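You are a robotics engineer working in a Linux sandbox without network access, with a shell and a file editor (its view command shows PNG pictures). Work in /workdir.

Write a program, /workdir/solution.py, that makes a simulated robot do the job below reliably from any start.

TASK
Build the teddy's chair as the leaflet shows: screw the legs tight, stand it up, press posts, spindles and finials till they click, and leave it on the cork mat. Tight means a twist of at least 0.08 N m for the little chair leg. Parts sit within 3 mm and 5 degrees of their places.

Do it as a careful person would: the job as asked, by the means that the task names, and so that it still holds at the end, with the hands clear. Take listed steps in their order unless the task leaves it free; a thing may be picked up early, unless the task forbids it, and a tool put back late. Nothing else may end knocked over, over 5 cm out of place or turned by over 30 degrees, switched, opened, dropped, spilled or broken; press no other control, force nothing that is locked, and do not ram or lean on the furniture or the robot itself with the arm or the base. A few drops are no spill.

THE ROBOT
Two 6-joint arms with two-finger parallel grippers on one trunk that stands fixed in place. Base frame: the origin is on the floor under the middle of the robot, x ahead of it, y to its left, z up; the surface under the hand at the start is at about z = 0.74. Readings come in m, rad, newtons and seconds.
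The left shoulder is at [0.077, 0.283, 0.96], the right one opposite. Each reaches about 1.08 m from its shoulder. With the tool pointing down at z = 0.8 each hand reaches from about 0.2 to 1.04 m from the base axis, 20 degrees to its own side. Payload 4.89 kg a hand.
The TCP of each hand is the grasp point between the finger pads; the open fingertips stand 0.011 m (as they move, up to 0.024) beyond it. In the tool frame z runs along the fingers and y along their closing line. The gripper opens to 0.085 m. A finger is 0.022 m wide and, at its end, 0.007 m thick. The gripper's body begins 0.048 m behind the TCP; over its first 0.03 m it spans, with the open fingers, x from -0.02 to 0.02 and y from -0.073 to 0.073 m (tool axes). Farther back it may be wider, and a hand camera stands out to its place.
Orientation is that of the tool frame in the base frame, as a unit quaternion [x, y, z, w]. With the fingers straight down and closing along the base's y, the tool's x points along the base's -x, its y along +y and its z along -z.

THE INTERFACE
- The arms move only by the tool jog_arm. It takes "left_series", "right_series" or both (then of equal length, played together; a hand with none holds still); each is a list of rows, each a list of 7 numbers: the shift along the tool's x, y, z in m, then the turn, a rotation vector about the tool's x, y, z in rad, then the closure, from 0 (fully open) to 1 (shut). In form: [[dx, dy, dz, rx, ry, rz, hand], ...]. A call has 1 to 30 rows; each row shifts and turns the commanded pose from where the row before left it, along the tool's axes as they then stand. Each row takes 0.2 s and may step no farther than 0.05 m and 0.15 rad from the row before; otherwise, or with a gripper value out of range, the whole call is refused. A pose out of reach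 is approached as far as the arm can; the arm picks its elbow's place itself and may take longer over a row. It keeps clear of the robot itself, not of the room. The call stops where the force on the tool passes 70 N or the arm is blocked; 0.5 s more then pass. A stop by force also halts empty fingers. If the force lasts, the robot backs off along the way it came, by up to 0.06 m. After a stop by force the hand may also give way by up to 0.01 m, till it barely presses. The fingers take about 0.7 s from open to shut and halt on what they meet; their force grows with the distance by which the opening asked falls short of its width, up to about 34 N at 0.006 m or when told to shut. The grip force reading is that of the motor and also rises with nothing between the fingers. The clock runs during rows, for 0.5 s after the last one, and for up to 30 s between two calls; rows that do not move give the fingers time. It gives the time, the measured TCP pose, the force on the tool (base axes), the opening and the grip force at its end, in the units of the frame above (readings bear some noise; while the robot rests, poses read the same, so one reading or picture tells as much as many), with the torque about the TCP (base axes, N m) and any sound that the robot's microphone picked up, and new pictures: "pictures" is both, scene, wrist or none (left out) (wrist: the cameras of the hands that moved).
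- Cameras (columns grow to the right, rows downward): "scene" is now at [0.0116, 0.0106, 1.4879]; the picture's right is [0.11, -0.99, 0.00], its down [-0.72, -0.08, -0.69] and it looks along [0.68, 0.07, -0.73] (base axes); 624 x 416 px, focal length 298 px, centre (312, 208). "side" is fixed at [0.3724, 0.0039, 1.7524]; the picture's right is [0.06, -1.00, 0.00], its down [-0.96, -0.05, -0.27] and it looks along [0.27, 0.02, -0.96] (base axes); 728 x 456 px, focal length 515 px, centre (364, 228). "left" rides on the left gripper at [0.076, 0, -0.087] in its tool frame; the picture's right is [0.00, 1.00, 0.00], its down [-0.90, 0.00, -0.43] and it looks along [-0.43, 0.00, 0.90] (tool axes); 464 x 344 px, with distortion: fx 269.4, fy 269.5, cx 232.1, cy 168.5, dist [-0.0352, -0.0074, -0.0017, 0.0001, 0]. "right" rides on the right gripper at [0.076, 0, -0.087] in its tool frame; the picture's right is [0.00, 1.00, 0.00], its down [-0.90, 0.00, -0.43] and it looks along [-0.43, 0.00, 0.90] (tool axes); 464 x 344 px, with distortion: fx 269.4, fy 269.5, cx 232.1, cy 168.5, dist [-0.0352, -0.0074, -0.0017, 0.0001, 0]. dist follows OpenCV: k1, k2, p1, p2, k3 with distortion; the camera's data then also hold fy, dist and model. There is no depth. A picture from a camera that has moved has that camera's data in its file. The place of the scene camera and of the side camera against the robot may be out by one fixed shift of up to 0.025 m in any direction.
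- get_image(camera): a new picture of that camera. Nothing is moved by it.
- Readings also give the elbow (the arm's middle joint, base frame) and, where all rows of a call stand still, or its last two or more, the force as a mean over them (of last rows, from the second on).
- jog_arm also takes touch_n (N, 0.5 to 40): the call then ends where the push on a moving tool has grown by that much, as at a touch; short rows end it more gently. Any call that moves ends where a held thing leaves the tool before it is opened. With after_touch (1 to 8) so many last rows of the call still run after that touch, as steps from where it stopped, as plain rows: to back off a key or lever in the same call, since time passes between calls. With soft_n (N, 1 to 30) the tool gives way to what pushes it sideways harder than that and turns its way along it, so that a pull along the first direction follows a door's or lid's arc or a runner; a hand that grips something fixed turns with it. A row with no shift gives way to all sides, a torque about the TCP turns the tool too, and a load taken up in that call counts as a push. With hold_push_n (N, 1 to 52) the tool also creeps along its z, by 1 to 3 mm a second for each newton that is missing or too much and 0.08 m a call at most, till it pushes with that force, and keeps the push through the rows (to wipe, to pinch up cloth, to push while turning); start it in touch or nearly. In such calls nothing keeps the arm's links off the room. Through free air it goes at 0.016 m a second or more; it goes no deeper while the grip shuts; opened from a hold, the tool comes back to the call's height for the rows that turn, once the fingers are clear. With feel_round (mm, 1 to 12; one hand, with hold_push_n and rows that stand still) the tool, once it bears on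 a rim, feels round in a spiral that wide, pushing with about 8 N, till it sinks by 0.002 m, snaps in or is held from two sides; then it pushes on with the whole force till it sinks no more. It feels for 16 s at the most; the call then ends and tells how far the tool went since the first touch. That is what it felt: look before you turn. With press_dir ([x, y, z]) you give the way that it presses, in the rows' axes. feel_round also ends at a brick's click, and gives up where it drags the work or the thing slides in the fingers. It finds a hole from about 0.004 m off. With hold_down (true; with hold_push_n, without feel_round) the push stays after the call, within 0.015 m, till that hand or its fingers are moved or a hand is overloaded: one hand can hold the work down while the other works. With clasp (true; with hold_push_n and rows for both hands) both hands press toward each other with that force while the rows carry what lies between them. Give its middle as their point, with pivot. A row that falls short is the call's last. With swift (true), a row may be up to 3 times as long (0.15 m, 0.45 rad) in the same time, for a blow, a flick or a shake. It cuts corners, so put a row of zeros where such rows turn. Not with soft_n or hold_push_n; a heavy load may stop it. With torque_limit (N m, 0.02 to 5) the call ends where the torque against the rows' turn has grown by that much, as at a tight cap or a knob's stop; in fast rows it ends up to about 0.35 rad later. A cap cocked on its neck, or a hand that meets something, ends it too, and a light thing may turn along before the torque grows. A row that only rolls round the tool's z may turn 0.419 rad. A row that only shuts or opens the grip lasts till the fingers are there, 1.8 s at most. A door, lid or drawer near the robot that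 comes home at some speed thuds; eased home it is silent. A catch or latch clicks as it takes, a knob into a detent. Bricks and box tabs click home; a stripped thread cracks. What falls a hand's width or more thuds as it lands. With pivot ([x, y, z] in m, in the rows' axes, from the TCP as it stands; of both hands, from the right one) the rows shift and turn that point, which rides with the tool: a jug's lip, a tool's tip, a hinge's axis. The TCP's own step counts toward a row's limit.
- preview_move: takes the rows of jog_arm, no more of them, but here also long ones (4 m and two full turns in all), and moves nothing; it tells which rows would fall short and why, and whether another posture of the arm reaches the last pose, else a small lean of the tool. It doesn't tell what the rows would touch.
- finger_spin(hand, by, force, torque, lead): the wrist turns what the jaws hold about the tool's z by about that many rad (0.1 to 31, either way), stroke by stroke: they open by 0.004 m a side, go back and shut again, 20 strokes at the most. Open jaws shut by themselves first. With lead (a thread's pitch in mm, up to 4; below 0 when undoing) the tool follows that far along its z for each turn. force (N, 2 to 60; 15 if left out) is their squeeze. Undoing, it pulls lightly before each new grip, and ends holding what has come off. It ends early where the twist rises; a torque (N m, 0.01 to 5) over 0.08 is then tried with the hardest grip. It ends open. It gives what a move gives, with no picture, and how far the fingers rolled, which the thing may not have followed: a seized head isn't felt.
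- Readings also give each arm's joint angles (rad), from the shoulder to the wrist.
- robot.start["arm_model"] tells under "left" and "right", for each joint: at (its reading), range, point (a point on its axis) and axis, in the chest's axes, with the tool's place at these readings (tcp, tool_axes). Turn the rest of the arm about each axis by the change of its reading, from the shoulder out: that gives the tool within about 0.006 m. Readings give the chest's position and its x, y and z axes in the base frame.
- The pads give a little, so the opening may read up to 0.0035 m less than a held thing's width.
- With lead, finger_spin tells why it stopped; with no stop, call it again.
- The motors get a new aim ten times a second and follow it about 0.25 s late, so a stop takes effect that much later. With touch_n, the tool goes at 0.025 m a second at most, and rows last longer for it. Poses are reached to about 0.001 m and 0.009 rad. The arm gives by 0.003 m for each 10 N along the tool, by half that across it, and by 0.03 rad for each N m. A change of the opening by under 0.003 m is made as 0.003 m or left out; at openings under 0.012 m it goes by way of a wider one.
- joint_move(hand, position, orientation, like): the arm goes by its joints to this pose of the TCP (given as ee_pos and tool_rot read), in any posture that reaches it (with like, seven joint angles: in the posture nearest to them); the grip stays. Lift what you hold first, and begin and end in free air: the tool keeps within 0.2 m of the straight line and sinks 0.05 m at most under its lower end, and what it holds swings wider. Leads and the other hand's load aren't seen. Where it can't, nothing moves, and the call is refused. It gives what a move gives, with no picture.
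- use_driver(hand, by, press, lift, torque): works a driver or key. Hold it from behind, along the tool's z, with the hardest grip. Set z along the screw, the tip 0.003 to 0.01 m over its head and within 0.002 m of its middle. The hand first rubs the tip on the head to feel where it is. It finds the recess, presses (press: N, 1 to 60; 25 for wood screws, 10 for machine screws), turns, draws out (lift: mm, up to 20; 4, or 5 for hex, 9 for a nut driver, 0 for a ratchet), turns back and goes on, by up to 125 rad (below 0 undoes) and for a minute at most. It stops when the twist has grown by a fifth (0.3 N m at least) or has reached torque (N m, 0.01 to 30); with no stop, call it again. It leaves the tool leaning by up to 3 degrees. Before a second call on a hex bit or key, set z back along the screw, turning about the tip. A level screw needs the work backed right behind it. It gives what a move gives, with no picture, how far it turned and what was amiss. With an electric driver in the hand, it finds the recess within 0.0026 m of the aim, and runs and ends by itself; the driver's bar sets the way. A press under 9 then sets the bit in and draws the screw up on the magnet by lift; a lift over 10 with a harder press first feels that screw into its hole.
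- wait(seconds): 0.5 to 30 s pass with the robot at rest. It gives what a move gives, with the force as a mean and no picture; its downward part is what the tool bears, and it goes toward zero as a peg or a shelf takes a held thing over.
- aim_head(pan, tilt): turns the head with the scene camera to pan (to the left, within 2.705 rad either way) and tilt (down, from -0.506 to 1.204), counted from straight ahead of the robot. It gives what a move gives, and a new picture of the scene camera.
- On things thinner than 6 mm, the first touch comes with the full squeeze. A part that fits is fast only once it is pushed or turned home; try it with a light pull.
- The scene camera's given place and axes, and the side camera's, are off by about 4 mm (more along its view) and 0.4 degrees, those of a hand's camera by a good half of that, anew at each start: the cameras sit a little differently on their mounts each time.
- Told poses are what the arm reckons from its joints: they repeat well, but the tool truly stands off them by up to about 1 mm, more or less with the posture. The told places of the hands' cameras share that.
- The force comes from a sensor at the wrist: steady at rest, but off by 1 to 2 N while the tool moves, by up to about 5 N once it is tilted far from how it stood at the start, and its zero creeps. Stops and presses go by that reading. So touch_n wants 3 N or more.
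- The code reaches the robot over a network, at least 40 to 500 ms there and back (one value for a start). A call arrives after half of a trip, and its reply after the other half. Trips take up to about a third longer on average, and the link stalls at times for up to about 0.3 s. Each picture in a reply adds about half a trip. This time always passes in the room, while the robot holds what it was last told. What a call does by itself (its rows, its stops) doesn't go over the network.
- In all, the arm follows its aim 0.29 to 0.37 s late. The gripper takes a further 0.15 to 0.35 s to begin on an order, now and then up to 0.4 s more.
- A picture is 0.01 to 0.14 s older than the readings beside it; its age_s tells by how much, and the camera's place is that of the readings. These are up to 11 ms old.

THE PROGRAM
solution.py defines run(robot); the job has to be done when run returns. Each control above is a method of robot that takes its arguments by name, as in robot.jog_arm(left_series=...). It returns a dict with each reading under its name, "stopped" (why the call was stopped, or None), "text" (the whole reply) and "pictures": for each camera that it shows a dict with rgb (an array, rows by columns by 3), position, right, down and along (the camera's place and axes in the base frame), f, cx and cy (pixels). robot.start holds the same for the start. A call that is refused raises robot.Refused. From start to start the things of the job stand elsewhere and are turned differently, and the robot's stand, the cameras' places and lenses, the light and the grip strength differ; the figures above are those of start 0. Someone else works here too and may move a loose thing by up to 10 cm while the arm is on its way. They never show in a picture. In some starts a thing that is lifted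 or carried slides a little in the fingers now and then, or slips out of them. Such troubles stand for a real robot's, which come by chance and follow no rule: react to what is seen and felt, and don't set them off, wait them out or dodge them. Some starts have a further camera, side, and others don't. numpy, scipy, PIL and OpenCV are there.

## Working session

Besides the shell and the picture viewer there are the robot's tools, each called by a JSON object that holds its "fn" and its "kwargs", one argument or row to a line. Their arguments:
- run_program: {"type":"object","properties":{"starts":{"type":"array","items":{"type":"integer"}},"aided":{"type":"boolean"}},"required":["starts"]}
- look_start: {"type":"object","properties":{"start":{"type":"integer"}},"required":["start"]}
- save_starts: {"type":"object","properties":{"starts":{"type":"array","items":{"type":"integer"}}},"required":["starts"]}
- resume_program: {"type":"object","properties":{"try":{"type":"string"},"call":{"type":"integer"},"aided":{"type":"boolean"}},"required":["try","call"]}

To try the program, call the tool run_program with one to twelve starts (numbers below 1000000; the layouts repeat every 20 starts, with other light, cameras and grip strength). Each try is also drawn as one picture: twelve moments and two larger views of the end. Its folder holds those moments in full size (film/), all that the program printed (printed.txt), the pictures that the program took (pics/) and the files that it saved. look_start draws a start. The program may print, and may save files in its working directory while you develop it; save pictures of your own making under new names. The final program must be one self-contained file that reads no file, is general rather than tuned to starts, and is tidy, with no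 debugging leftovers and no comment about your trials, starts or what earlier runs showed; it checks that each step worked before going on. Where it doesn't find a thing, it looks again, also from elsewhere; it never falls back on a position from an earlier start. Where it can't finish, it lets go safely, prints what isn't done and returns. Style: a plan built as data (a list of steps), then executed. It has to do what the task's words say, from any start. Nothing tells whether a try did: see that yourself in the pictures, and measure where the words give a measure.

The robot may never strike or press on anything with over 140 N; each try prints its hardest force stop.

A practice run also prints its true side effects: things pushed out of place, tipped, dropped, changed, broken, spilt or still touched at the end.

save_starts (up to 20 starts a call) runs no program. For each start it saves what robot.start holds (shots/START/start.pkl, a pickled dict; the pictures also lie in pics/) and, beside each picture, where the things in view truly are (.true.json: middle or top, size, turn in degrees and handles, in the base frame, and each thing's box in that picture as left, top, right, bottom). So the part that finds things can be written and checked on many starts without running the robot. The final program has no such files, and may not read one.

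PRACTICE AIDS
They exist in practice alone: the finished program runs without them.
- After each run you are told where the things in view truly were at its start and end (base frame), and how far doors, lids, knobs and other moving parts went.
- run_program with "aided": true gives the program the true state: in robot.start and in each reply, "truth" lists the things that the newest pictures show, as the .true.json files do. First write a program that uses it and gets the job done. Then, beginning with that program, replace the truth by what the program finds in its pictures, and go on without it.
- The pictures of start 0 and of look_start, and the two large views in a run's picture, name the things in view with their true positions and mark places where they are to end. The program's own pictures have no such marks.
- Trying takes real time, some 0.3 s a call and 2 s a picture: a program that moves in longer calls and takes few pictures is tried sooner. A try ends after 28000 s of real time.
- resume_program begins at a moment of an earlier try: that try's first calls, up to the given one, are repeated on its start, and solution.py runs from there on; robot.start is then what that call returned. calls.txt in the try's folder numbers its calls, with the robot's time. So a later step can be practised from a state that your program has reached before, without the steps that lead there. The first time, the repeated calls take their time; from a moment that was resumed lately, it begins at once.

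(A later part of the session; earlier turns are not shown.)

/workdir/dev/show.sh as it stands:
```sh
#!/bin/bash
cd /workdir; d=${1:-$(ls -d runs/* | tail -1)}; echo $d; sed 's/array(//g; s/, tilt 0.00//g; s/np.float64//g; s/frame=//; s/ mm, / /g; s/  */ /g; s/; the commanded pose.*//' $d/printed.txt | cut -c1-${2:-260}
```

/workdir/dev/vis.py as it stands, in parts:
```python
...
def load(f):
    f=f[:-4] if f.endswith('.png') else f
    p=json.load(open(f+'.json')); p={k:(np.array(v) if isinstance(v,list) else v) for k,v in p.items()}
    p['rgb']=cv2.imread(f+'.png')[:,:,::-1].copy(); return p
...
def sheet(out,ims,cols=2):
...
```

```bash
cd /workdir; dev/show.sh
```

```text
runs/008_start0
#0 t=0.0 {'left': [680. 384. 760.] yaw -0.00, 'right': [ 668. -252. 760.] yaw -0.00} [704. 100. 744.] yaw -21.00
#3 t=6.4 spot [719.6 101.6 762. ] yaw -20.15 4
#13 t=25.1 calib right 0 [0. 0. 0.] [0. 0. 0.] 0.0 [719.6 101.6 762. ] yaw -20.15
#15 t=30.4 tray right [ 670.5 -257. 760. ] yaw -0.00 0.8 Fit([ 670.3 -256.4 760. ] yaw 0.07, share=(0.9261363636363636), spread=[0., 0., 0.]), shares=[0.01]))
#18 t=37.2 spot [719.6 101.2 762. ] yaw -20.00 4
#28 t=55.9 calib left 0 [0. 0. 0.] [0. 0. 0.] 0.0 [719.6 101.2 762. ] yaw -20.00
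#30 t=60.2 tray left [685. 386.5 760. ] yaw -0.00 0.68 Fit([685.8 387.9 760. ] yaw 0.12, share=(0.9261363636363636), spread=[0., 0., 0.]), shares=[0.01]))
#30 t=60.2 CHECKPOINT calibrated
#32 t=63.5 tray Fit([685.3 387.7 760. ] yaw 0.07, share=(0.8367346938775511), spread=[0., 0., 0.]), shares=[0.01])) [-0.56 -0.31 0. ]
#42 t=73.4 grip 0.0182
#42 t=73.4 held [ 0.63 0. 114.2 ]
#45 t=79.6 seat Fit([718.8 102.1 762. ] yaw -19.86, share=(0.8115942028985508), spread=[0., 0., 0.]), shares=[0.02, 0. , 0.1 , 0.1 , 0.1 ])) [-0.7 0.98 0. ]
#51 t=87.4 depth [-0.04 0.61 -7.4 ]
#52 t=89.7 turned 2.78 [-1.34 2.61 -7.4 ] [-0.9 2.1 8.6] [0.18 0.01 0. ] None
#59 t=102.7 turned 8.38 [ -0.04 0.91 -52.8 ] [-0.3 0. 0.2] [-0.01 -0.03 0. ] None
#67 t=116.4 turned 13.98 [ -0.34 -0.59 -48. ] [-0.8 -0.2 0.7] [ 0. -0.11 0.02] None
#76 t=131.3 turned 19.59 [ 0.16 -0.39 -50.4 ] [-0.6 -0.3 0.8] [ 0.03 -0.09 0.01] None
#84 t=145.2 turned 25.19 [ 0.06 -0.29 -51.1 ] [-0.9 -0.2 0.9] [ 0.01 -0.12 0.01] None
#92 t=159.2 turned 30.8 [ -0.44 -0.29 -53. ] [-0.1 -0.6 0.8] [ 0.08 -0.01 0.02] None
#100 t=173.1 turned 36.39 [ 0.06 0.21 -46.5 ] [-0.3 -0.6 1. ] [ 0.07 -0.04 0. ] None
 TRUE [('mat', [718, 103, 744], -110.0, None), ('seat', [718, 103, 753], 70.0, 180)]
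#111 t=186.8 CHECKPOINT leg0
#113 t=193.3 tray Fit([685.3 388. 760. ] yaw 0.06, share=(0.8787878787878788), spread=[0., 0., 0.]), shares=[0.01])) [-0.47 0.04 0. ]
#123 t=202.9 grip 0.0175
#123 t=202.9 held [ 0.01 0. 114.8 ]
#126 t=209.0 seat Fit([719.1 102.8 762. ] yaw -19.94, share=(0.96875), spread=[0., 0., 0.]), shares=[0.03, 0.1 , 0.1 , 0.1 ])) [0.34 0.71 0. ]
#136 t=218.8 depth [ 0.41 -0.26 8.9 ]
#137 t=221.1 turned 2.78 [-0.79 0.14 3.7 ] [-5.7 3.2 10.5] [ 0.06 -0.03 0.04] None
#142 t=232.3 turned 8.39 [ 0.11 -0.46 1.8 ] [-2.1 0.5 11.1] [0.09 0.05 0.03] None
#148 t=244.9 turned 13.98 [ 0.31 -0.26 1. ] [-1.9 -0.7 9.1] [-0.06 -0.02 0.02] None
#155 t=258.0 turned 19.58 [-0.09 0.04 1.2 ] [-1.5 -0.4 8.4] [-0.09 0.04 0.03] None
#161 t=270.1 turned 25.17 [ 0.21 -0.66 -0.7 ] [-2.6 0.9 8.4] [ 0.05 -0.05 0.05] None
#167 t=279.8 turned 25.64 [ 0.71 -0.06 -0.6 ] [-0.2 -0.5 0.5] [ 0.04 0.04 -0.09] stopped in row 3 (left hand): the torque grew by the amount asked
 TRUE [('mat', [719, 102, 744], -110.0, None), ('seat', [720, 102, 753], 70.0, 180), ('leg', [664, 71, 820], -121.0, 180)]
#170 t=282.3 CHECKPOINT leg1
#172 t=288.2 tray Fit([685.7 387.7 760. ] yaw 0.12, share=(0.9081632653061225), spread=[0., 0., 0.]), shares=[0.01])) [-0.12 -0.23 0. ]
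#175 t=291.6 grip 0.0182
#175 t=291.6 held [ 0.03 0. 114.3 ]
#178 t=297.7 seat Fit([720.8 101.9 762. ] yaw -19.81, share=(0.8877551020408163), spread=[0., 0., 0.]), shares=[0.02, 0.1 , 0.1 ])) [ 1.62 -0.72 0. ]
#182 t=302.5 depth [0.37 0.07 6.3 ]
#183 t=304.7 turned 2.65 [0.27 0.27 5.8 ] [-2.4 1.3 8.2] [-0.02 -0.13 0.02] None
#189 t=316.9 turned 8.24 [ 0.07 -0.23 2.9 ] [-1.5 0. 8.4] [0.14 0.01 0.03] None
#195 t=329.1 turned 13.84 [ 0.17 -0.33 1.7 ] [-2. 0.8 7.6] [ 0.03 -0.01 0.02] None
#201 t=341.2 turned 19.44 [ 0.27 -0.33 0.9 ] [-1.8 0.7 9.8] [0.05 0.08 0.03] None
#208 t=354.5 turned 25.05 [ 0.27 -0.33 -0.4 ] [-1.4 -1.5 8.3] [ 0.07 -0.01 0.16] None
#214 t=363.8 turned 25.21 [ 0.67 -0.53 -0.3 ] [-0.6 0.5 0.7] [-0.11 -0.14 -0.09] stopped in row 2 (left hand): the torque grew by the amount asked
 TRUE [('mat', [719, 102, 744], -110.0, None), ('seat', [720, 103, 753], 69.0, 180), ('leg', [777, 132, 820], -99.0, 180), ('leg', [664, 73, 820], -123.0, 180)]
#217 t=366.5 CHECKPOINT leg2
#219 t=373.0 tray Fit([685.6 387.9 760. ] yaw 0.02, share=(0.9537037037037037), spread=[0., 0., 0.]), shares=[0.01])) [-0.1 -0.01 0. ]
#229 t=382.7 grip 0.0182
#229 t=382.7 held [ -0.02 0. 114.5 ]
#232 t=388.7 seat Fit([721.7 102.5 762. ] yaw -20.94, share=(0.8596491228070176), spread=[0. , 0. , 0.01]), shares=[0.03, 0.1 ])) [2.09 1.09 0. ]
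#235 t=392.5 depth [-0.35 0.21 4.2 ]
#236 t=394.7 turned 2.63 [-0.55 0.51 3.7 ] [-3.9 3.8 9.5] [-0.03 -0.05 0.04] None
#241 t=406.0 turned 8.23 [0.05 0.01 1.4 ] [0.1 0.2 8.2] [ 0.13 -0.03 0.02] None
#247 t=418.3 turned 13.83 [0.75 0.41 1.7 ] [-0.1 -0.2 8.1] [0.08 0.04 0.03] None
#253 t=430.4 turned 19.43 [ 0.25 -0.09 0.3 ] [-2.4 0.2 9. ] [ 0.08 -0.01 0.03] None
#259 t=442.7 turned 25.02 [ 0.15 -0.19 -0.4 ] [-2.7 1.4 8.5] [-0.03 -0.04 0.15] None
#265 t=452.0 turned 25.19 [ 0.65 0.01 -0.5 ] [-0.3 -0.6 0.5] [-0.02 -0.16 -0.12] stopped in row 2 (left hand): the torque grew by the amount asked
 TRUE [('mat', [720, 102, 744], -110.0, None), ('seat', [722, 102, 753], 69.0, 180), ('leg', [778, 132, 820], -99.0, 180), ('leg', [700, 162, 820], -99.0, 180), ('leg', [665, 73, 820], -123.0, 180)]
#268 t=454.7 CHECKPOINT leg3
#268 t=454.7 place ((0.032728615951692894), [664. 70. 887.] yaw 160.00, (0.020889650865175358), (0.03193217878539925))
#270 t=463.1 joints [-0.58 -0.25 0. 2.39 0.57 -0.64 1.57]
#270 t=463.1 options [((347.3114942402105), (200.2426130953928), (180.94331207031684)), ((166.36818216989366), (200.2426130953928), (-179.05668792968316)), ((167.3114942402105), (20.242613095392826), (180.94331207031684)), ((192.6885057597895), (20.24261309539
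#273 t=471.9 grip 0.0182 [0.1 0. 0.4]
#274 t=474.0 lifted [ 0.1 0.1 -4. ] [ 0.16 0.07 -0.01]
 TRUE [('mat', [720, 102, 744], -110.0, None), ('seat', [720, 109, 779], 68.0, 177), ('leg', [778, 134, 847], -100.0, 177), ('leg', [700, 165, 850], -99.0, 177), ('leg', [665, 76, 846], -123.0, 177)]
#276 t=480.5 turned [ 0.2 0.7 -3.2] [-0.25 -0.05 0.01]
 TRUE [('mat', [720, 102, 744], -110.0, None), ('seat', [666, 61, 866], -110.0, 175), ('leg', [608, 36, 934], 82.0, 175), ('leg', [687, 7, 938], 82.0, 175), ('leg', [720, 97, 932], 58.0, 175)]
#278 t=483.5 joints [ 0.31 0.44 0. 2.41 1.27 -1.53 1.57]
#281 t=487.8 grip 0.0185 [-1.5 2.3 -0.6] [ 2. -4. 1.]
 TRUE [('mat', [720, 102, 744], -110.0, None), ('seat', [665, 65, 870], -111.0, 178), ('leg', [609, 37, 938], 81.0, 178), ('leg', [687, 8, 940], 82.0, 178), ('leg', [721, 98, 937], 58.0, 178)]
#286 t=496.1 alone [-0.1 -1. -0.4] [-0.15 0.21 0.24]
 TRUE [('mat', [720, 102, 744], -110.0, None), ('seat', [666, 63, 871], -111.0, 180), ('leg', [609, 34, 938], 81.0, 180), ('leg', [688, 4, 938], 82.0, 180), ('leg', [722, 94, 937], 58.0, 180)]
#289 t=500.2 rolled [ 0.3 -1. -3.8] [-0.22 0.25 0.24] [ 0.32 0.41 0. 2.12 0.97 -1.54 3.06]
 TRUE [('mat', [720, 102, 744], -110.0, None), ('seat', [666, 69, 936], -127.0, 95), ('leg', [647, 143, 989], 137.0, 95), ('leg', [726, 115, 991], 138.0, 95), ('leg', [731, 121, 895], -1.0, 95)]
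#291 t=501.1 rolled [ 0.1 -1.1 -3.6] [-0.2 0.28 0.26] [ 0.32 0.41 0. 2.12 0.97 -1.54 3.06]
 TRUE [('mat', [720, 102, 744], -110.0, None), ('seat', [666, 69, 937], -127.0, 95), ('leg', [647, 143, 989], 137.0, 95), ('leg', [726, 115, 991], 138.0, 95), ('leg', [731, 121, 895], 0.0, 95)]
Traceback (most recent call last):
 File "solution.py", line 767, in run
 job.stand_up(); checkpoint('up')
 ~~~~~~~~~~~~^^
 File "solution.py", line 692, in stand_up
 left.move(home.raised(10 * MM), pace=0.02)
 ~~~~~~~~~^^^^^^^^^^^^^^^^^^^^^^^^^^^^^^^^^
 File "solution.py", line 415, in move
 raise Trouble(f"the {self.side} arm does not reach {start.origin.round(3)}")
<run_path>.Trouble: the left arm does not reach [0.62 0.09 0.89]
```

```bash
cd /workdir; cat > dev/views.py <<'E'
import sys,pickle,glob,cv2,numpy as np
# views.py out scale cols run n1 n2 ...
out,sc,cols,run=sys.argv[1],float(sys.argv[2]),int(sys.argv[3]),sys.argv[4]
sys.path.insert(0,'dev'); from vis import sheet
ims=[]
for n in sys.argv[5:]:
    d=pickle.load(open(glob.glob(f'runs/{run}*/v{int(n):04d}.pkl')[0],'rb'))
    im=cv2.resize(np.ascontiguousarray(d['picture']['rgb'][::-1,::-1,::-1]),None,fx=sc,fy=sc,interpolation=cv2.INTER_CUBIC)
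    cv2.putText(im,f"{n} {d['side']} w={d['opening']}",(5,im.shape[0]-8),0,0.5,(0,255,255),1); ims.append(im)
sheet(out,ims,cols)
E
ls runs/008_start0 | tr '\n' ' '; python3 dev/views.py tmp/a.png 1 3 008 32 45 113 126 279 282
```

```text
calls.txt film film.png pics printed.txt solution.py state_0030.txt state_0111.txt state_0170.txt state_0217.txt state_0268.txt v0003.pkl v0005.pkl v0007.pkl v0009.pkl v0011.pkl v0013.pkl v0015.pkl v0018.pkl v0020.pkl v0022.pkl v0024.pkl v0026.pkl v0028.pkl v0030.pkl v0032.pkl v0045.pkl v0113.pkl v0126.pkl v0172.pkl v0178.pkl v0219.pkl v0232.pkl v0279.pkl v0282.pkl 
```

View /workdir/tmp/a.png

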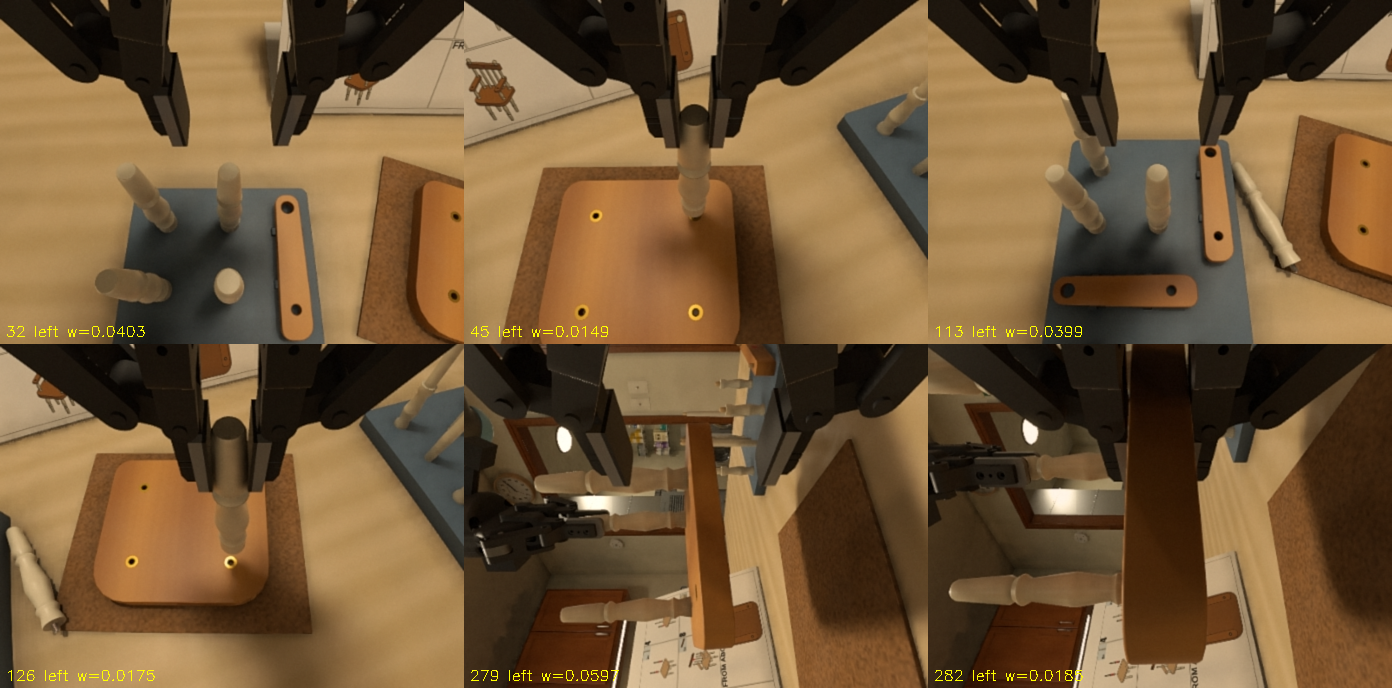

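```bash
cd /workdir; ls; ls dev runs; cat dev/p1_vision.py
```

```text
__pycache__
dev
pics
runs
shots
solution.py
start0
tmp
dev:
ba1.py
build.sh
devtools.py
e1.py
e2.py
e3.py
e4.py
e5.py
e6.py
lib0.py
mont.py
p1_vision.py
p2_arm.py
p3_parts.py
p4_job.py
reach.py
show.sh
t1.py
views.py
vis.py

runs:
002_start0
003_start0
004_start0
005_start0
006_start0
007_start0
008_start0
"""Builds the teddy's chair with two arms, guided by the hand cameras and the wrist sensors."""

import itertools
from collections import namedtuple

import cv2
import numpy as np
from scipy.ndimage import gaussian_filter1d, map_coordinates
from scipy.optimize import least_squares
from scipy.spatial.transform import Rotation

MM = 0.001
UP = np.array([0.0, 0.0, 1.0])


class Trouble(Exception):
    """A step did not work."""


# ---------------------------------------------------------------- geometry

def turn(axis, degrees):
    return Rotation.from_euler(axis, degrees, degrees=True).as_matrix()


def unit(vectors):
    return vectors / np.linalg.norm(vectors, axis=-1, keepdims=True)


def mm(*values):
    return np.array(values, float) * MM


def wrap(degrees, period=360.0):
    return (degrees + period / 2) % period - period / 2


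class Frame:
    """A place and a set of axes; calling it takes local points to the outer frame."""

    def __init__(self, origin=(0.0, 0.0, 0.0), axes=np.eye(3)):
        self.origin = np.array(origin, float)
        self.axes = np.array(axes, float)

    @classmethod
    def level(cls, origin, yaw=0.0):
        return cls(origin, turn("z", yaw))

    def __call__(self, points):
        return np.asarray(points, float) @ self.axes.T + self.origin

    def __matmul__(self, other):
        return Frame(self(other.origin), self.axes @ other.axes)

    def __repr__(self):
        return f"{np.round(self.origin / MM, 1)} mm, yaw {self.yaw:.2f}, tilt {self.tilt:.2f}"

    def local(self, points):
        return (np.asarray(points, float) - self.origin) @ self.axes

    def inverse(self):
        return Frame(-self.origin @ self.axes, self.axes.T)

    def shifted(self, shift):
        return Frame(self.origin + shift, self.axes)

    def raised(self, height):
        return self.shifted(UP * height)

    def at_height(self, z):
        return self.raised(z - self.origin[2])

    def angle_to(self, other):
        return np.degrees(Rotation.from_matrix(self.axes.T @ other.axes).magnitude())

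    def distance_to(self, other):
        return np.linalg.norm(self.origin - other.origin)

    @property
    def yaw(self):
        return np.degrees(np.arctan2(-self.axes[0, 1], self.axes[1, 1]))

    @property
    def tilt(self):
        return np.degrees(np.arccos(np.clip(self.axes[2, 2], -1, 1)))


def pointing_down(yaw=0.0, pitch=0.0):
    """Tool axes with the camera looking toward yaw and the fingers swung that way by pitch."""
    return turn("z", yaw) @ turn("y", 180 - pitch)


# ---------------------------------------------------------------- pictures

CAMERA_PLACE = mm(76, 0, -87)
CAMERA_AXES = np.array([[0, 1, 0], [-0.90254, 0, -0.43061], [-0.43061, 0, 0.90254]]).T
RED = np.array([1.0, 0.0, 0.0])
WARM = np.array([1.0, 0.0, -1.0])


class View:
    """A picture with its camera. A hand camera's view also knows the tool and its opening."""

    def __init__(self, picture, tool=None, mount=None, opening=None):
        self.rgb = np.asarray(picture["rgb"], np.float32)
        self.focal = np.array([picture["f"], picture.get("fy", picture["f"])])
        self.centre = np.array([picture["cx"], picture["cy"]])
        self.lens = np.array(picture.get("dist", np.zeros(5)), float)
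        axes = np.array([picture[key] for key in ("right", "down", "along")], float).T
        self.camera = Frame(picture["position"], Rotation.from_matrix(axes).as_matrix())
        self.tool, self.opening = None, opening
        if tool is not None:
            self.tool = Frame(tool.origin, self.camera.axes @ CAMERA_AXES.T)
            self.camera = self.tool @ mount

    def project(self, points, camera=None):
        local = (camera or self.camera).local(points)
        depth = np.maximum(local[..., 2], 1e-6)
        x, y = np.clip(local[..., 0] / depth, -2, 2), np.clip(local[..., 1] / depth, -2, 2)
        k1, k2, p1, p2, k3 = self.lens
        square = x * x + y * y
        gain = 1 + np.minimum(square, 2) * (k1 + np.minimum(square, 2) * (k2 + k3))
        bent = np.stack([x * gain + 2 * p1 * x * y + p2 * (square + 2 * x * x),
                         y * gain + p1 * (square + 2 * y * y) + 2 * p2 * x * y], axis=-1)
        return self.centre + self.focal * bent

    def colours(self, points):
        pixels = self.project(points)
        where = [pixels[..., 1], pixels[..., 0]]
        return np.stack([map_coordinates(self.rgb[..., c], where, order=1, mode="nearest")
                         for c in range(3)], axis=-1)

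    def shows(self, points, margin=2):
        """Whether the points lie in the picture and are not behind the fingers."""
        pixels = self.project(points)
        size = np.array(self.rgb.shape[1::-1]) - 1
        seen = np.all((pixels >= margin) & (pixels <= size - margin), axis=-1)
        if self.tool is None:
            return seen
        eye = self.tool.local(self.camera.origin)
        ray = self.tool.local(points) - eye
        for face in mm(13, 0, -13):
            share = (face - eye[0]) / np.minimum(ray[..., 0], -1e-6)
            side = np.abs(eye[1] + share * ray[..., 1]) - self.opening / 2
            back = 27 * MM - (eye[2] + share * ray[..., 2])
            seen &= ~((share < 1) & (back > 0) & (side > -2 * MM) & (side < 12 * MM + 0.7 * back))
        return seen

    def pixel_size(self, points):
        return np.linalg.norm(points - self.camera.origin, axis=-1) / self.focal[0]


class Map:
    """A view redrawn from straight above, true to scale in the plane of its centre."""

    def __init__(self, view, centre, half, cell):
        self.cell = cell
        counts = np.round(np.broadcast_to(half, 2) / cell).astype(int)
        x, y = np.mgrid[-counts[0]:counts[0] + 1, -counts[1]:counts[1] + 1] * cell
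        self.points = centre + np.stack([x, y, np.zeros_like(x)], axis=-1)
        self.rgb = view.colours(self.points)
        self.seen = view.shows(self.points)

    def blurred(self, image, width):
        return cv2.GaussianBlur(np.asarray(image, np.float32), (0, 0), width / self.cell)


def tints(rgb):
    """Blue and green against red, on a log scale: shade hardly changes them."""
    logs = np.log(rgb + 6.0)
    return logs[..., 2] - logs[..., 0], logs[..., 1] - logs[..., 0]


def match_rectangle(chart, mask, size):
    """The level frame of the rectangle that best covers the mask, and the share it fills."""
    image = np.where(chart.seen, np.where(mask, 1.0, -1.0), 0.0).astype(np.float32)
    reach = int((np.hypot(*size) / 2 + 20 * MM) / chart.cell)
    x, y = np.mgrid[-reach:reach + 1, -reach:reach + 1] * chart.cell
    best = (-np.inf, None)
    for yaw in np.arange(-90, 90, 3.0):
        cos, sin = np.cos(np.radians(yaw)), np.sin(np.radians(yaw))
        outside = np.maximum(np.abs(x * cos + y * sin) - size[0] / 2,
                             np.abs(y * cos - x * sin) - size[1] / 2)
        inner, rim = outside < 0, (outside >= 0) & (outside < 15 * MM)
        kernel = (inner / inner.sum() - 0.5 * rim / rim.sum()).astype(np.float32)
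        score = cv2.filter2D(image, -1, kernel, borderType=cv2.BORDER_CONSTANT)
        peak = np.unravel_index(np.argmax(score), score.shape)
        if score[peak] > best[0]:
            best = (score[peak], Frame.level(chart.points[peak], yaw))
    return best[1], (best[0] + 0.5) / 2


def dark_spots(chart, radius, contrast=0.35, most=30):
    """Middles of round spots that are darker than all of the wood about them."""
    light = np.log(chart.blurred(chart.rgb[..., 0], radius / 3) + 8)
    reach = (radius + 3 * MM) / chart.cell
    angles = np.linspace(0, 2 * np.pi, 12, endpoint=False)
    shifts = np.round(reach * np.c_[np.cos(angles), np.sin(angles)]).astype(int)
    ring = np.min([np.roll(light, shift, (0, 1)) for shift in shifts], axis=0)
    depth = np.where(chart.seen, ring - light, 0).astype(np.float32)
    span = 2 * int(reach) + 1
    peaks = (depth == cv2.dilate(depth, np.ones((span, span)))) & (depth > contrast)
    return chart.points[peaks][np.argsort(-depth[peaks])[:most]]


def match_pattern(spots, pattern, near_yaw, tolerance=2.5 * MM):
    """The level frame that lays most pattern points on spots, and how many those are."""
    best = (0, -np.inf, None)
    for (a, b), (p, q) in itertools.product(itertools.combinations(pattern, 2),
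                                            itertools.permutations(spots, 2)):
        if abs(np.linalg.norm(b - a) - np.linalg.norm(q - p)) > tolerance:
            continue
        yaw = np.degrees(np.arctan2(*(q - p)[1::-1]) - np.arctan2(*(b - a)[1::-1]))
        frame = Frame.level((p + q) / 2 - turn("z", yaw) @ (a + b) / 2, yaw)
        gaps = np.linalg.norm(frame(pattern)[:, None] - spots, axis=-1).min(axis=1)
        hits = gaps < tolerance
        merit = -gaps[hits].sum() / tolerance - abs(wrap(yaw - near_yaw)) / 20
        if (hits.sum(), merit) > best[:2]:
            best = (hits.sum(), merit, frame)
    return best[2], best[0]


# An outline is a list of Edges. The key is the colour mix that drops on the outer side;
# without a key any change of colour counts.
Edges = namedtuple("Edges", "points tangents outward key")
Fit = namedtuple("Fit", "frame share spread shares")
SHIFT = (0, 1)
LEVEL = (0, 1, 5)


def circle(centre, radius, key, count=20):
    angles = np.linspace(0, 2 * np.pi, count, endpoint=False)
    outward = np.c_[np.cos(angles), np.sin(angles), np.zeros(count)]
    return Edges(centre + radius * outward, np.cross(UP, outward), outward, key)


def slab(corners, top, bottom, eye, key, spacing=4 * MM):
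    """Outline of an upright prism seen from eye. Corners are x, y, radius, anticlockwise."""
    corners = np.array(corners)
    middles = corners[:, :2] - np.sign(corners[:, :2] - corners[:, :2].mean(0)) * corners[:, 2:]
    points, outward = [], []
    for k, (middle, radius) in enumerate(zip(middles, corners[:, 2])):
        after, after_radius = middles[(k + 1) % 4], corners[(k + 1) % 4, 2]
        start = np.arctan2(*np.sign(corners[k, 1::-1] - corners[:, 1::-1].mean(0))) - np.pi / 4
        for angle in np.arange(start, start + np.pi / 2, spacing / radius):
            outward.append([np.cos(angle), np.sin(angle)])
            points.append(middle + radius * np.array(outward[-1]))
        normal = np.array([-np.sin(start), np.cos(start)])
        first, last = middle + radius * normal, after + after_radius * normal
        for share in np.arange(0, 1, spacing / np.linalg.norm(last - first)):
            outward.append(normal)
            points.append(first + share * (last - first))
    outward = np.c_[outward, np.zeros(len(points))]
    points = np.c_[points, np.full(len(points), top)]
    points[np.sum((eye - points) * outward, axis=1) > 0, 2] = bottom
    return Edges(points, np.cross(UP, outward), outward, key)


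def measure_edges(view, frame, edges, reach):
    """For each edge point: its place, the way across it, and the offset and strength found."""
    points = frame(edges.points)
    across = unit(np.cross(points - view.camera.origin, edges.tangents @ frame.axes.T))
    across *= np.sign(np.sum(across * (edges.outward @ frame.axes.T), axis=1))[:, None]
    pixel = view.pixel_size(points)
    count = int(np.ceil(3 * reach / np.median(pixel))) + 2
    step = (reach / (count - 2))
    line = points[:, None] + np.arange(-count - 4, count + 5)[:, None] * step * across[:, None]
    slope = -gaussian_filter1d(view.colours(line), 1.5, axis=1, order=1)[:, 4:-4]
    slope = np.linalg.norm(slope, axis=-1) if edges.key is None else slope @ edges.key
    peak = 1 + np.argmax(slope[:, 1:-1], axis=1)
    low, mid, high = (slope[np.arange(len(peak)), peak + k] for k in (-1, 0, 1))
    bend = np.minimum(low - 2 * mid + high, -1e-6)
    offset = (peak - count + np.clip((low - high) / (2 * bend), -1, 1)) * step
    strength = np.where((mid >= low) & (mid >= high), mid * pixel / step, 0)
    seen = view.shows(line[:, count + 4 + np.array([-4, 0, 4])]).all(axis=1)
    return points, across, offset, strength, pixel, seen


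def fit_outline(views, outline, frame, free=LEVEL, reaches=(4, 2, 1.2), faint=3.0):
    """Moves frame along and about the free axes (0-2, 3-5) until outline lies on edges."""
    free = list(free)
    for reach in mm(*reaches):
        found = [(k, measure_edges(view, frame, edges, reach)) for view in views
                 for k, edges in enumerate(outline(frame.local(view.camera.origin)))]
        group = np.concatenate([np.full(len(m[0]), k) for k, m in found])
        points, across, offset, strength, pixel, seen = (
            np.concatenate(column) for column in zip(*(m for _, m in found)))
        usable = seen & (strength > faint)
        motion = np.c_[across, np.cross(points - frame.origin, across)]
        motion = np.c_[motion[:, :3] @ frame.axes, motion[:, 3:] @ frame.axes][:, free]
        swell = group[:, None] == np.arange(group.max() + 1)
        design, wanted = np.c_[motion, swell] / pixel[:, None], offset / pixel
        prior = np.diag([1 / (10 * MM) if axis < 3 else 1 / 0.1 for axis in free]
                        + [1 / (0.15 * MM)] * swell.shape[1])
        change = np.zeros(design.shape[1])
        for width in np.geomspace(max(reach / np.median(pixel), 0.6), 0.4, 8):
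            weight = usable / (1 + ((wanted - design @ change) / width) ** 2) ** 2
            normal = design.T @ (design * weight[:, None]) + prior ** 2
            change = np.linalg.solve(normal, design.T @ (weight * wanted))
        twist = np.zeros(6)
        twist[free] = change[:len(free)]
        frame = frame @ Frame(twist[:3], Rotation.from_rotvec(twist[3:]).as_matrix())
    good = usable & (np.abs(wanted - design @ change) < 0.8)
    shares = (good @ swell) / np.maximum(seen @ swell, 0.5 * swell.sum(axis=0))
    spread = np.sqrt(np.diag(np.linalg.inv(normal)))[:len(free)]
    return Fit(frame, good.sum() / max(seen.sum(), 1), spread, shares)
```

```bash
cd /workdir; cat dev/p2_arm.py dev/p3_parts.py
```

```text
# ---------------------------------------------------------------- arms

FULL_OPENING = 85 * MM
ARM_LENGTH = 0.817
WRIST_ASIDE, WRIST_BEHIND, WRIST_ABOVE = 0.127, 0.1, 0.242


class Body:
    """The robot, with the newest readings kept at hand."""

    def __init__(self, robot):
        self.robot = robot
        self.readings = robot.start

    def do(self, control, **arguments):
        try:
            reply = getattr(self.robot, control)(**arguments)
        except self.robot.Refused as refusal:
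            raise Trouble(f"{control} was refused: {refusal}") from refusal
        if "time_s" in reply:
            self.readings = reply
        return reply


class Arm:
    def __init__(self, body, side):
        self.body, self.side = body, side
        self.sign = 1 if side == "left" else -1
        self.closure = float(np.clip(1 - self.opening / FULL_OPENING, 0, 1))
        self.mount = Frame(CAMERA_PLACE, CAMERA_AXES)
        self.base = np.array([0.06, self.sign * 0.42, 0.96])

    def reading(self, name):
        return np.array(self.body.readings[f"{self.side}_{name}"], float)

    @property
    def tool(self):
        return Frame(self.reading("ee_pos"), Rotation.from_quat(self.reading("tool_rot")).as_matrix())

    @property
    def opening(self):
        return float(self.reading("gripper_width"))

    @property
    def force(self):
        return self.reading("force")

    @property
    def roll(self):
        """How far the last joint stands from its middle, as a turn about the tool's z."""
        return -self.sign * self.reading("joint angles")[6]

    def bearing(self, point):
        """The tool's yaw over this point with the last joint in its middle."""
        x, y = (point - self.base)[:2]
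        return np.degrees(np.arctan2(y, x) + self.sign * np.arcsin(WRIST_ASIDE / np.hypot(x, y)))

    def spare_reach(self, points):
        """How much farther the arm could stretch with the tool pointing down at these points."""
        way = np.asarray(points) - self.base
        out = np.sqrt(way[..., 0] ** 2 + way[..., 1] ** 2 - WRIST_ASIDE ** 2)
        return ARM_LENGTH - np.hypot(out - WRIST_BEHIND, way[..., 2] + WRIST_ABOVE)

    def within_reach(self, frame, spare=10 * MM):
        """The frame, drawn toward the arm's base as far as needed."""
        inward = unit((self.base - frame.origin) * [1, 1, 0])
        while self.spare_reach(frame.origin) < spare:
            frame = frame.shifted(inward * 2 * MM)
        return frame

    def row(self, shift=(0, 0, 0), spin=(0, 0, 0)):
        return [*map(float, shift), *map(float, spin), self.closure]

    def rows(self, start, end, pace=0.045, swing=0.14):
        shift = end.origin - start.origin
        spin = Rotation.from_matrix(start.axes.T @ end.axes).as_rotvec()
        count = int(max(1, np.ceil(np.linalg.norm(shift) / pace), np.ceil(np.linalg.norm(spin) / swing)))
        step = Rotation.from_rotvec(spin / count).as_matrix()
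        rows, axes = [], start.axes
        for _ in range(count):
            rows.append(self.row(shift @ axes / count, spin / count))
            axes = axes @ step
        return rows

    def play(self, rows, **options):
        for first in range(0, len(rows), 30):
            reply = self.body.do("jog_arm", **{f"{self.side}_series": rows[first:first + 30]}, **options)
            if reply["stopped"]:
                break
        return reply

    def move(self, *targets, pace=0.045, swing=0.14):
        """Through free air by way of the targets; the last must be reached."""
        rows, start = [], self.tool
        for target in targets:
            rows += self.rows(start, target, pace, swing)
            start = target
        for _ in range(3):
            reply = self.play(rows)
            if reply["stopped"]:
                raise Trouble(f"the {self.side} arm was stopped: {reply['stopped']}")
            if self.tool.distance_to(start) > 4 * MM or self.tool.angle_to(start) > 1.5:
                self.play([self.row()] * 3)
            if self.tool.distance_to(start) < 4 * MM and self.tool.angle_to(start) < 1.5:
                return
            rows = self.rows(self.tool, start, pace, swing)
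        raise Trouble(f"the {self.side} arm does not reach {start.origin.round(3)}")

    def settle(self, target, point=(0, 0, 0), tolerance=0.35 * MM, angle=0.4):
        """Creeps on until the given point of the tool stands over its target."""
        for _ in range(8):
            tool = self.tool
            miss = target(point) - tool(point)
            lean = Rotation.from_matrix(tool.axes.T @ target.axes).as_rotvec()
            if np.hypot(*miss[:2]) < tolerance and abs(miss[2]) < MM and target.angle_to(tool) < angle:
                return
            if target.angle_to(tool) < 0.7 * angle:
                lean[:] = 0
            axes = tool.axes @ Rotation.from_rotvec(0.7 * lean).as_matrix()
            self.play(self.rows(tool, Frame(tool(point) + 0.7 * miss - axes @ point, axes)))

    def slide(self, shift, pace, **options):
        """A straight shift of the commanded pose, in base axes."""
        tool = self.tool
        return self.play(self.rows(tool, tool.shifted(shift), pace), **options)

    def rolling(self, angle, rise=0.0):
        count = int(np.ceil(abs(angle) / 0.41))
        return [self.row(spin=(0, 0, angle / count))] * count

    def aim_opening(self, opening):
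        """Sets the opening that the next rows ask for."""
        self.closure = float(np.clip(1 - opening / FULL_OPENING, 0, 1))

    def grip(self, opening):
        self.aim_opening(opening)
        self.play([self.row()])
        return self.opening

    def swing_to(self, target, like):
        """By the joints to target, in the posture nearest to the given angles."""
        reply = self.body.do("joint_move", hand=self.side, position=target.origin.tolist(), like=like,
                             orientation=Rotation.from_matrix(target.axes).as_quat().tolist())
        if reply["stopped"]:
            raise Trouble(f"the {self.side} arm was stopped: {reply['stopped']}")

    def look(self):
        reply = self.play([self.row()], pictures="wrist")
        return View(reply["pictures"][self.side], self.tool, self.mount, self.opening)


# ---------------------------------------------------------------- the kit

TABLE = 0.74
MAT_TOP = TABLE + 4 * MM
TRAY_TOP = TABLE + 20 * MM
MAT_SIZE = mm(206, 246)
TRAY_SIZE = mm(250, 190)

# The chair's frame: on the seat's upper face, x toward the back, y to the side.
SEAT_THICKNESS = 18 * MM
LEG_LENGTH = 125 * MM
SEAT_CORNERS = mm([80, 85, 22], [-80, 85, 36], [-80, -85, 36], [80, -85, 22])
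LEG_HOLES = mm([42, -48, 0], [-42, -48, 0], [42, 48, 0], [-42, 48, 0])
TRAY_CORNERS = mm([125, 95, 8], [-125, 95, 8], [-125, -95, 8], [125, -95, 8])
LEG_SLOTS = mm([85, -10, 0], [20, -10, 0], [85, 55, 0], [20, 55, 0])


def tray_outline(eye):
    edges = slab(TRAY_CORNERS, 0.0, TABLE - TRAY_TOP, eye, -WARM, spacing=5 * MM)
    return [edges]


def seat_outline(holes, radius):
    def outline(eye):
        rim = slab(SEAT_CORNERS, 0.0, -SEAT_THICKNESS, eye, None, spacing=8 * MM)
        rim = Edges(*(column[rim.points[:, 2] == 0] for column in rim[:3]), None)
        return [rim] + [circle(hole, radius, -RED) for hole in holes]
    return outline
```

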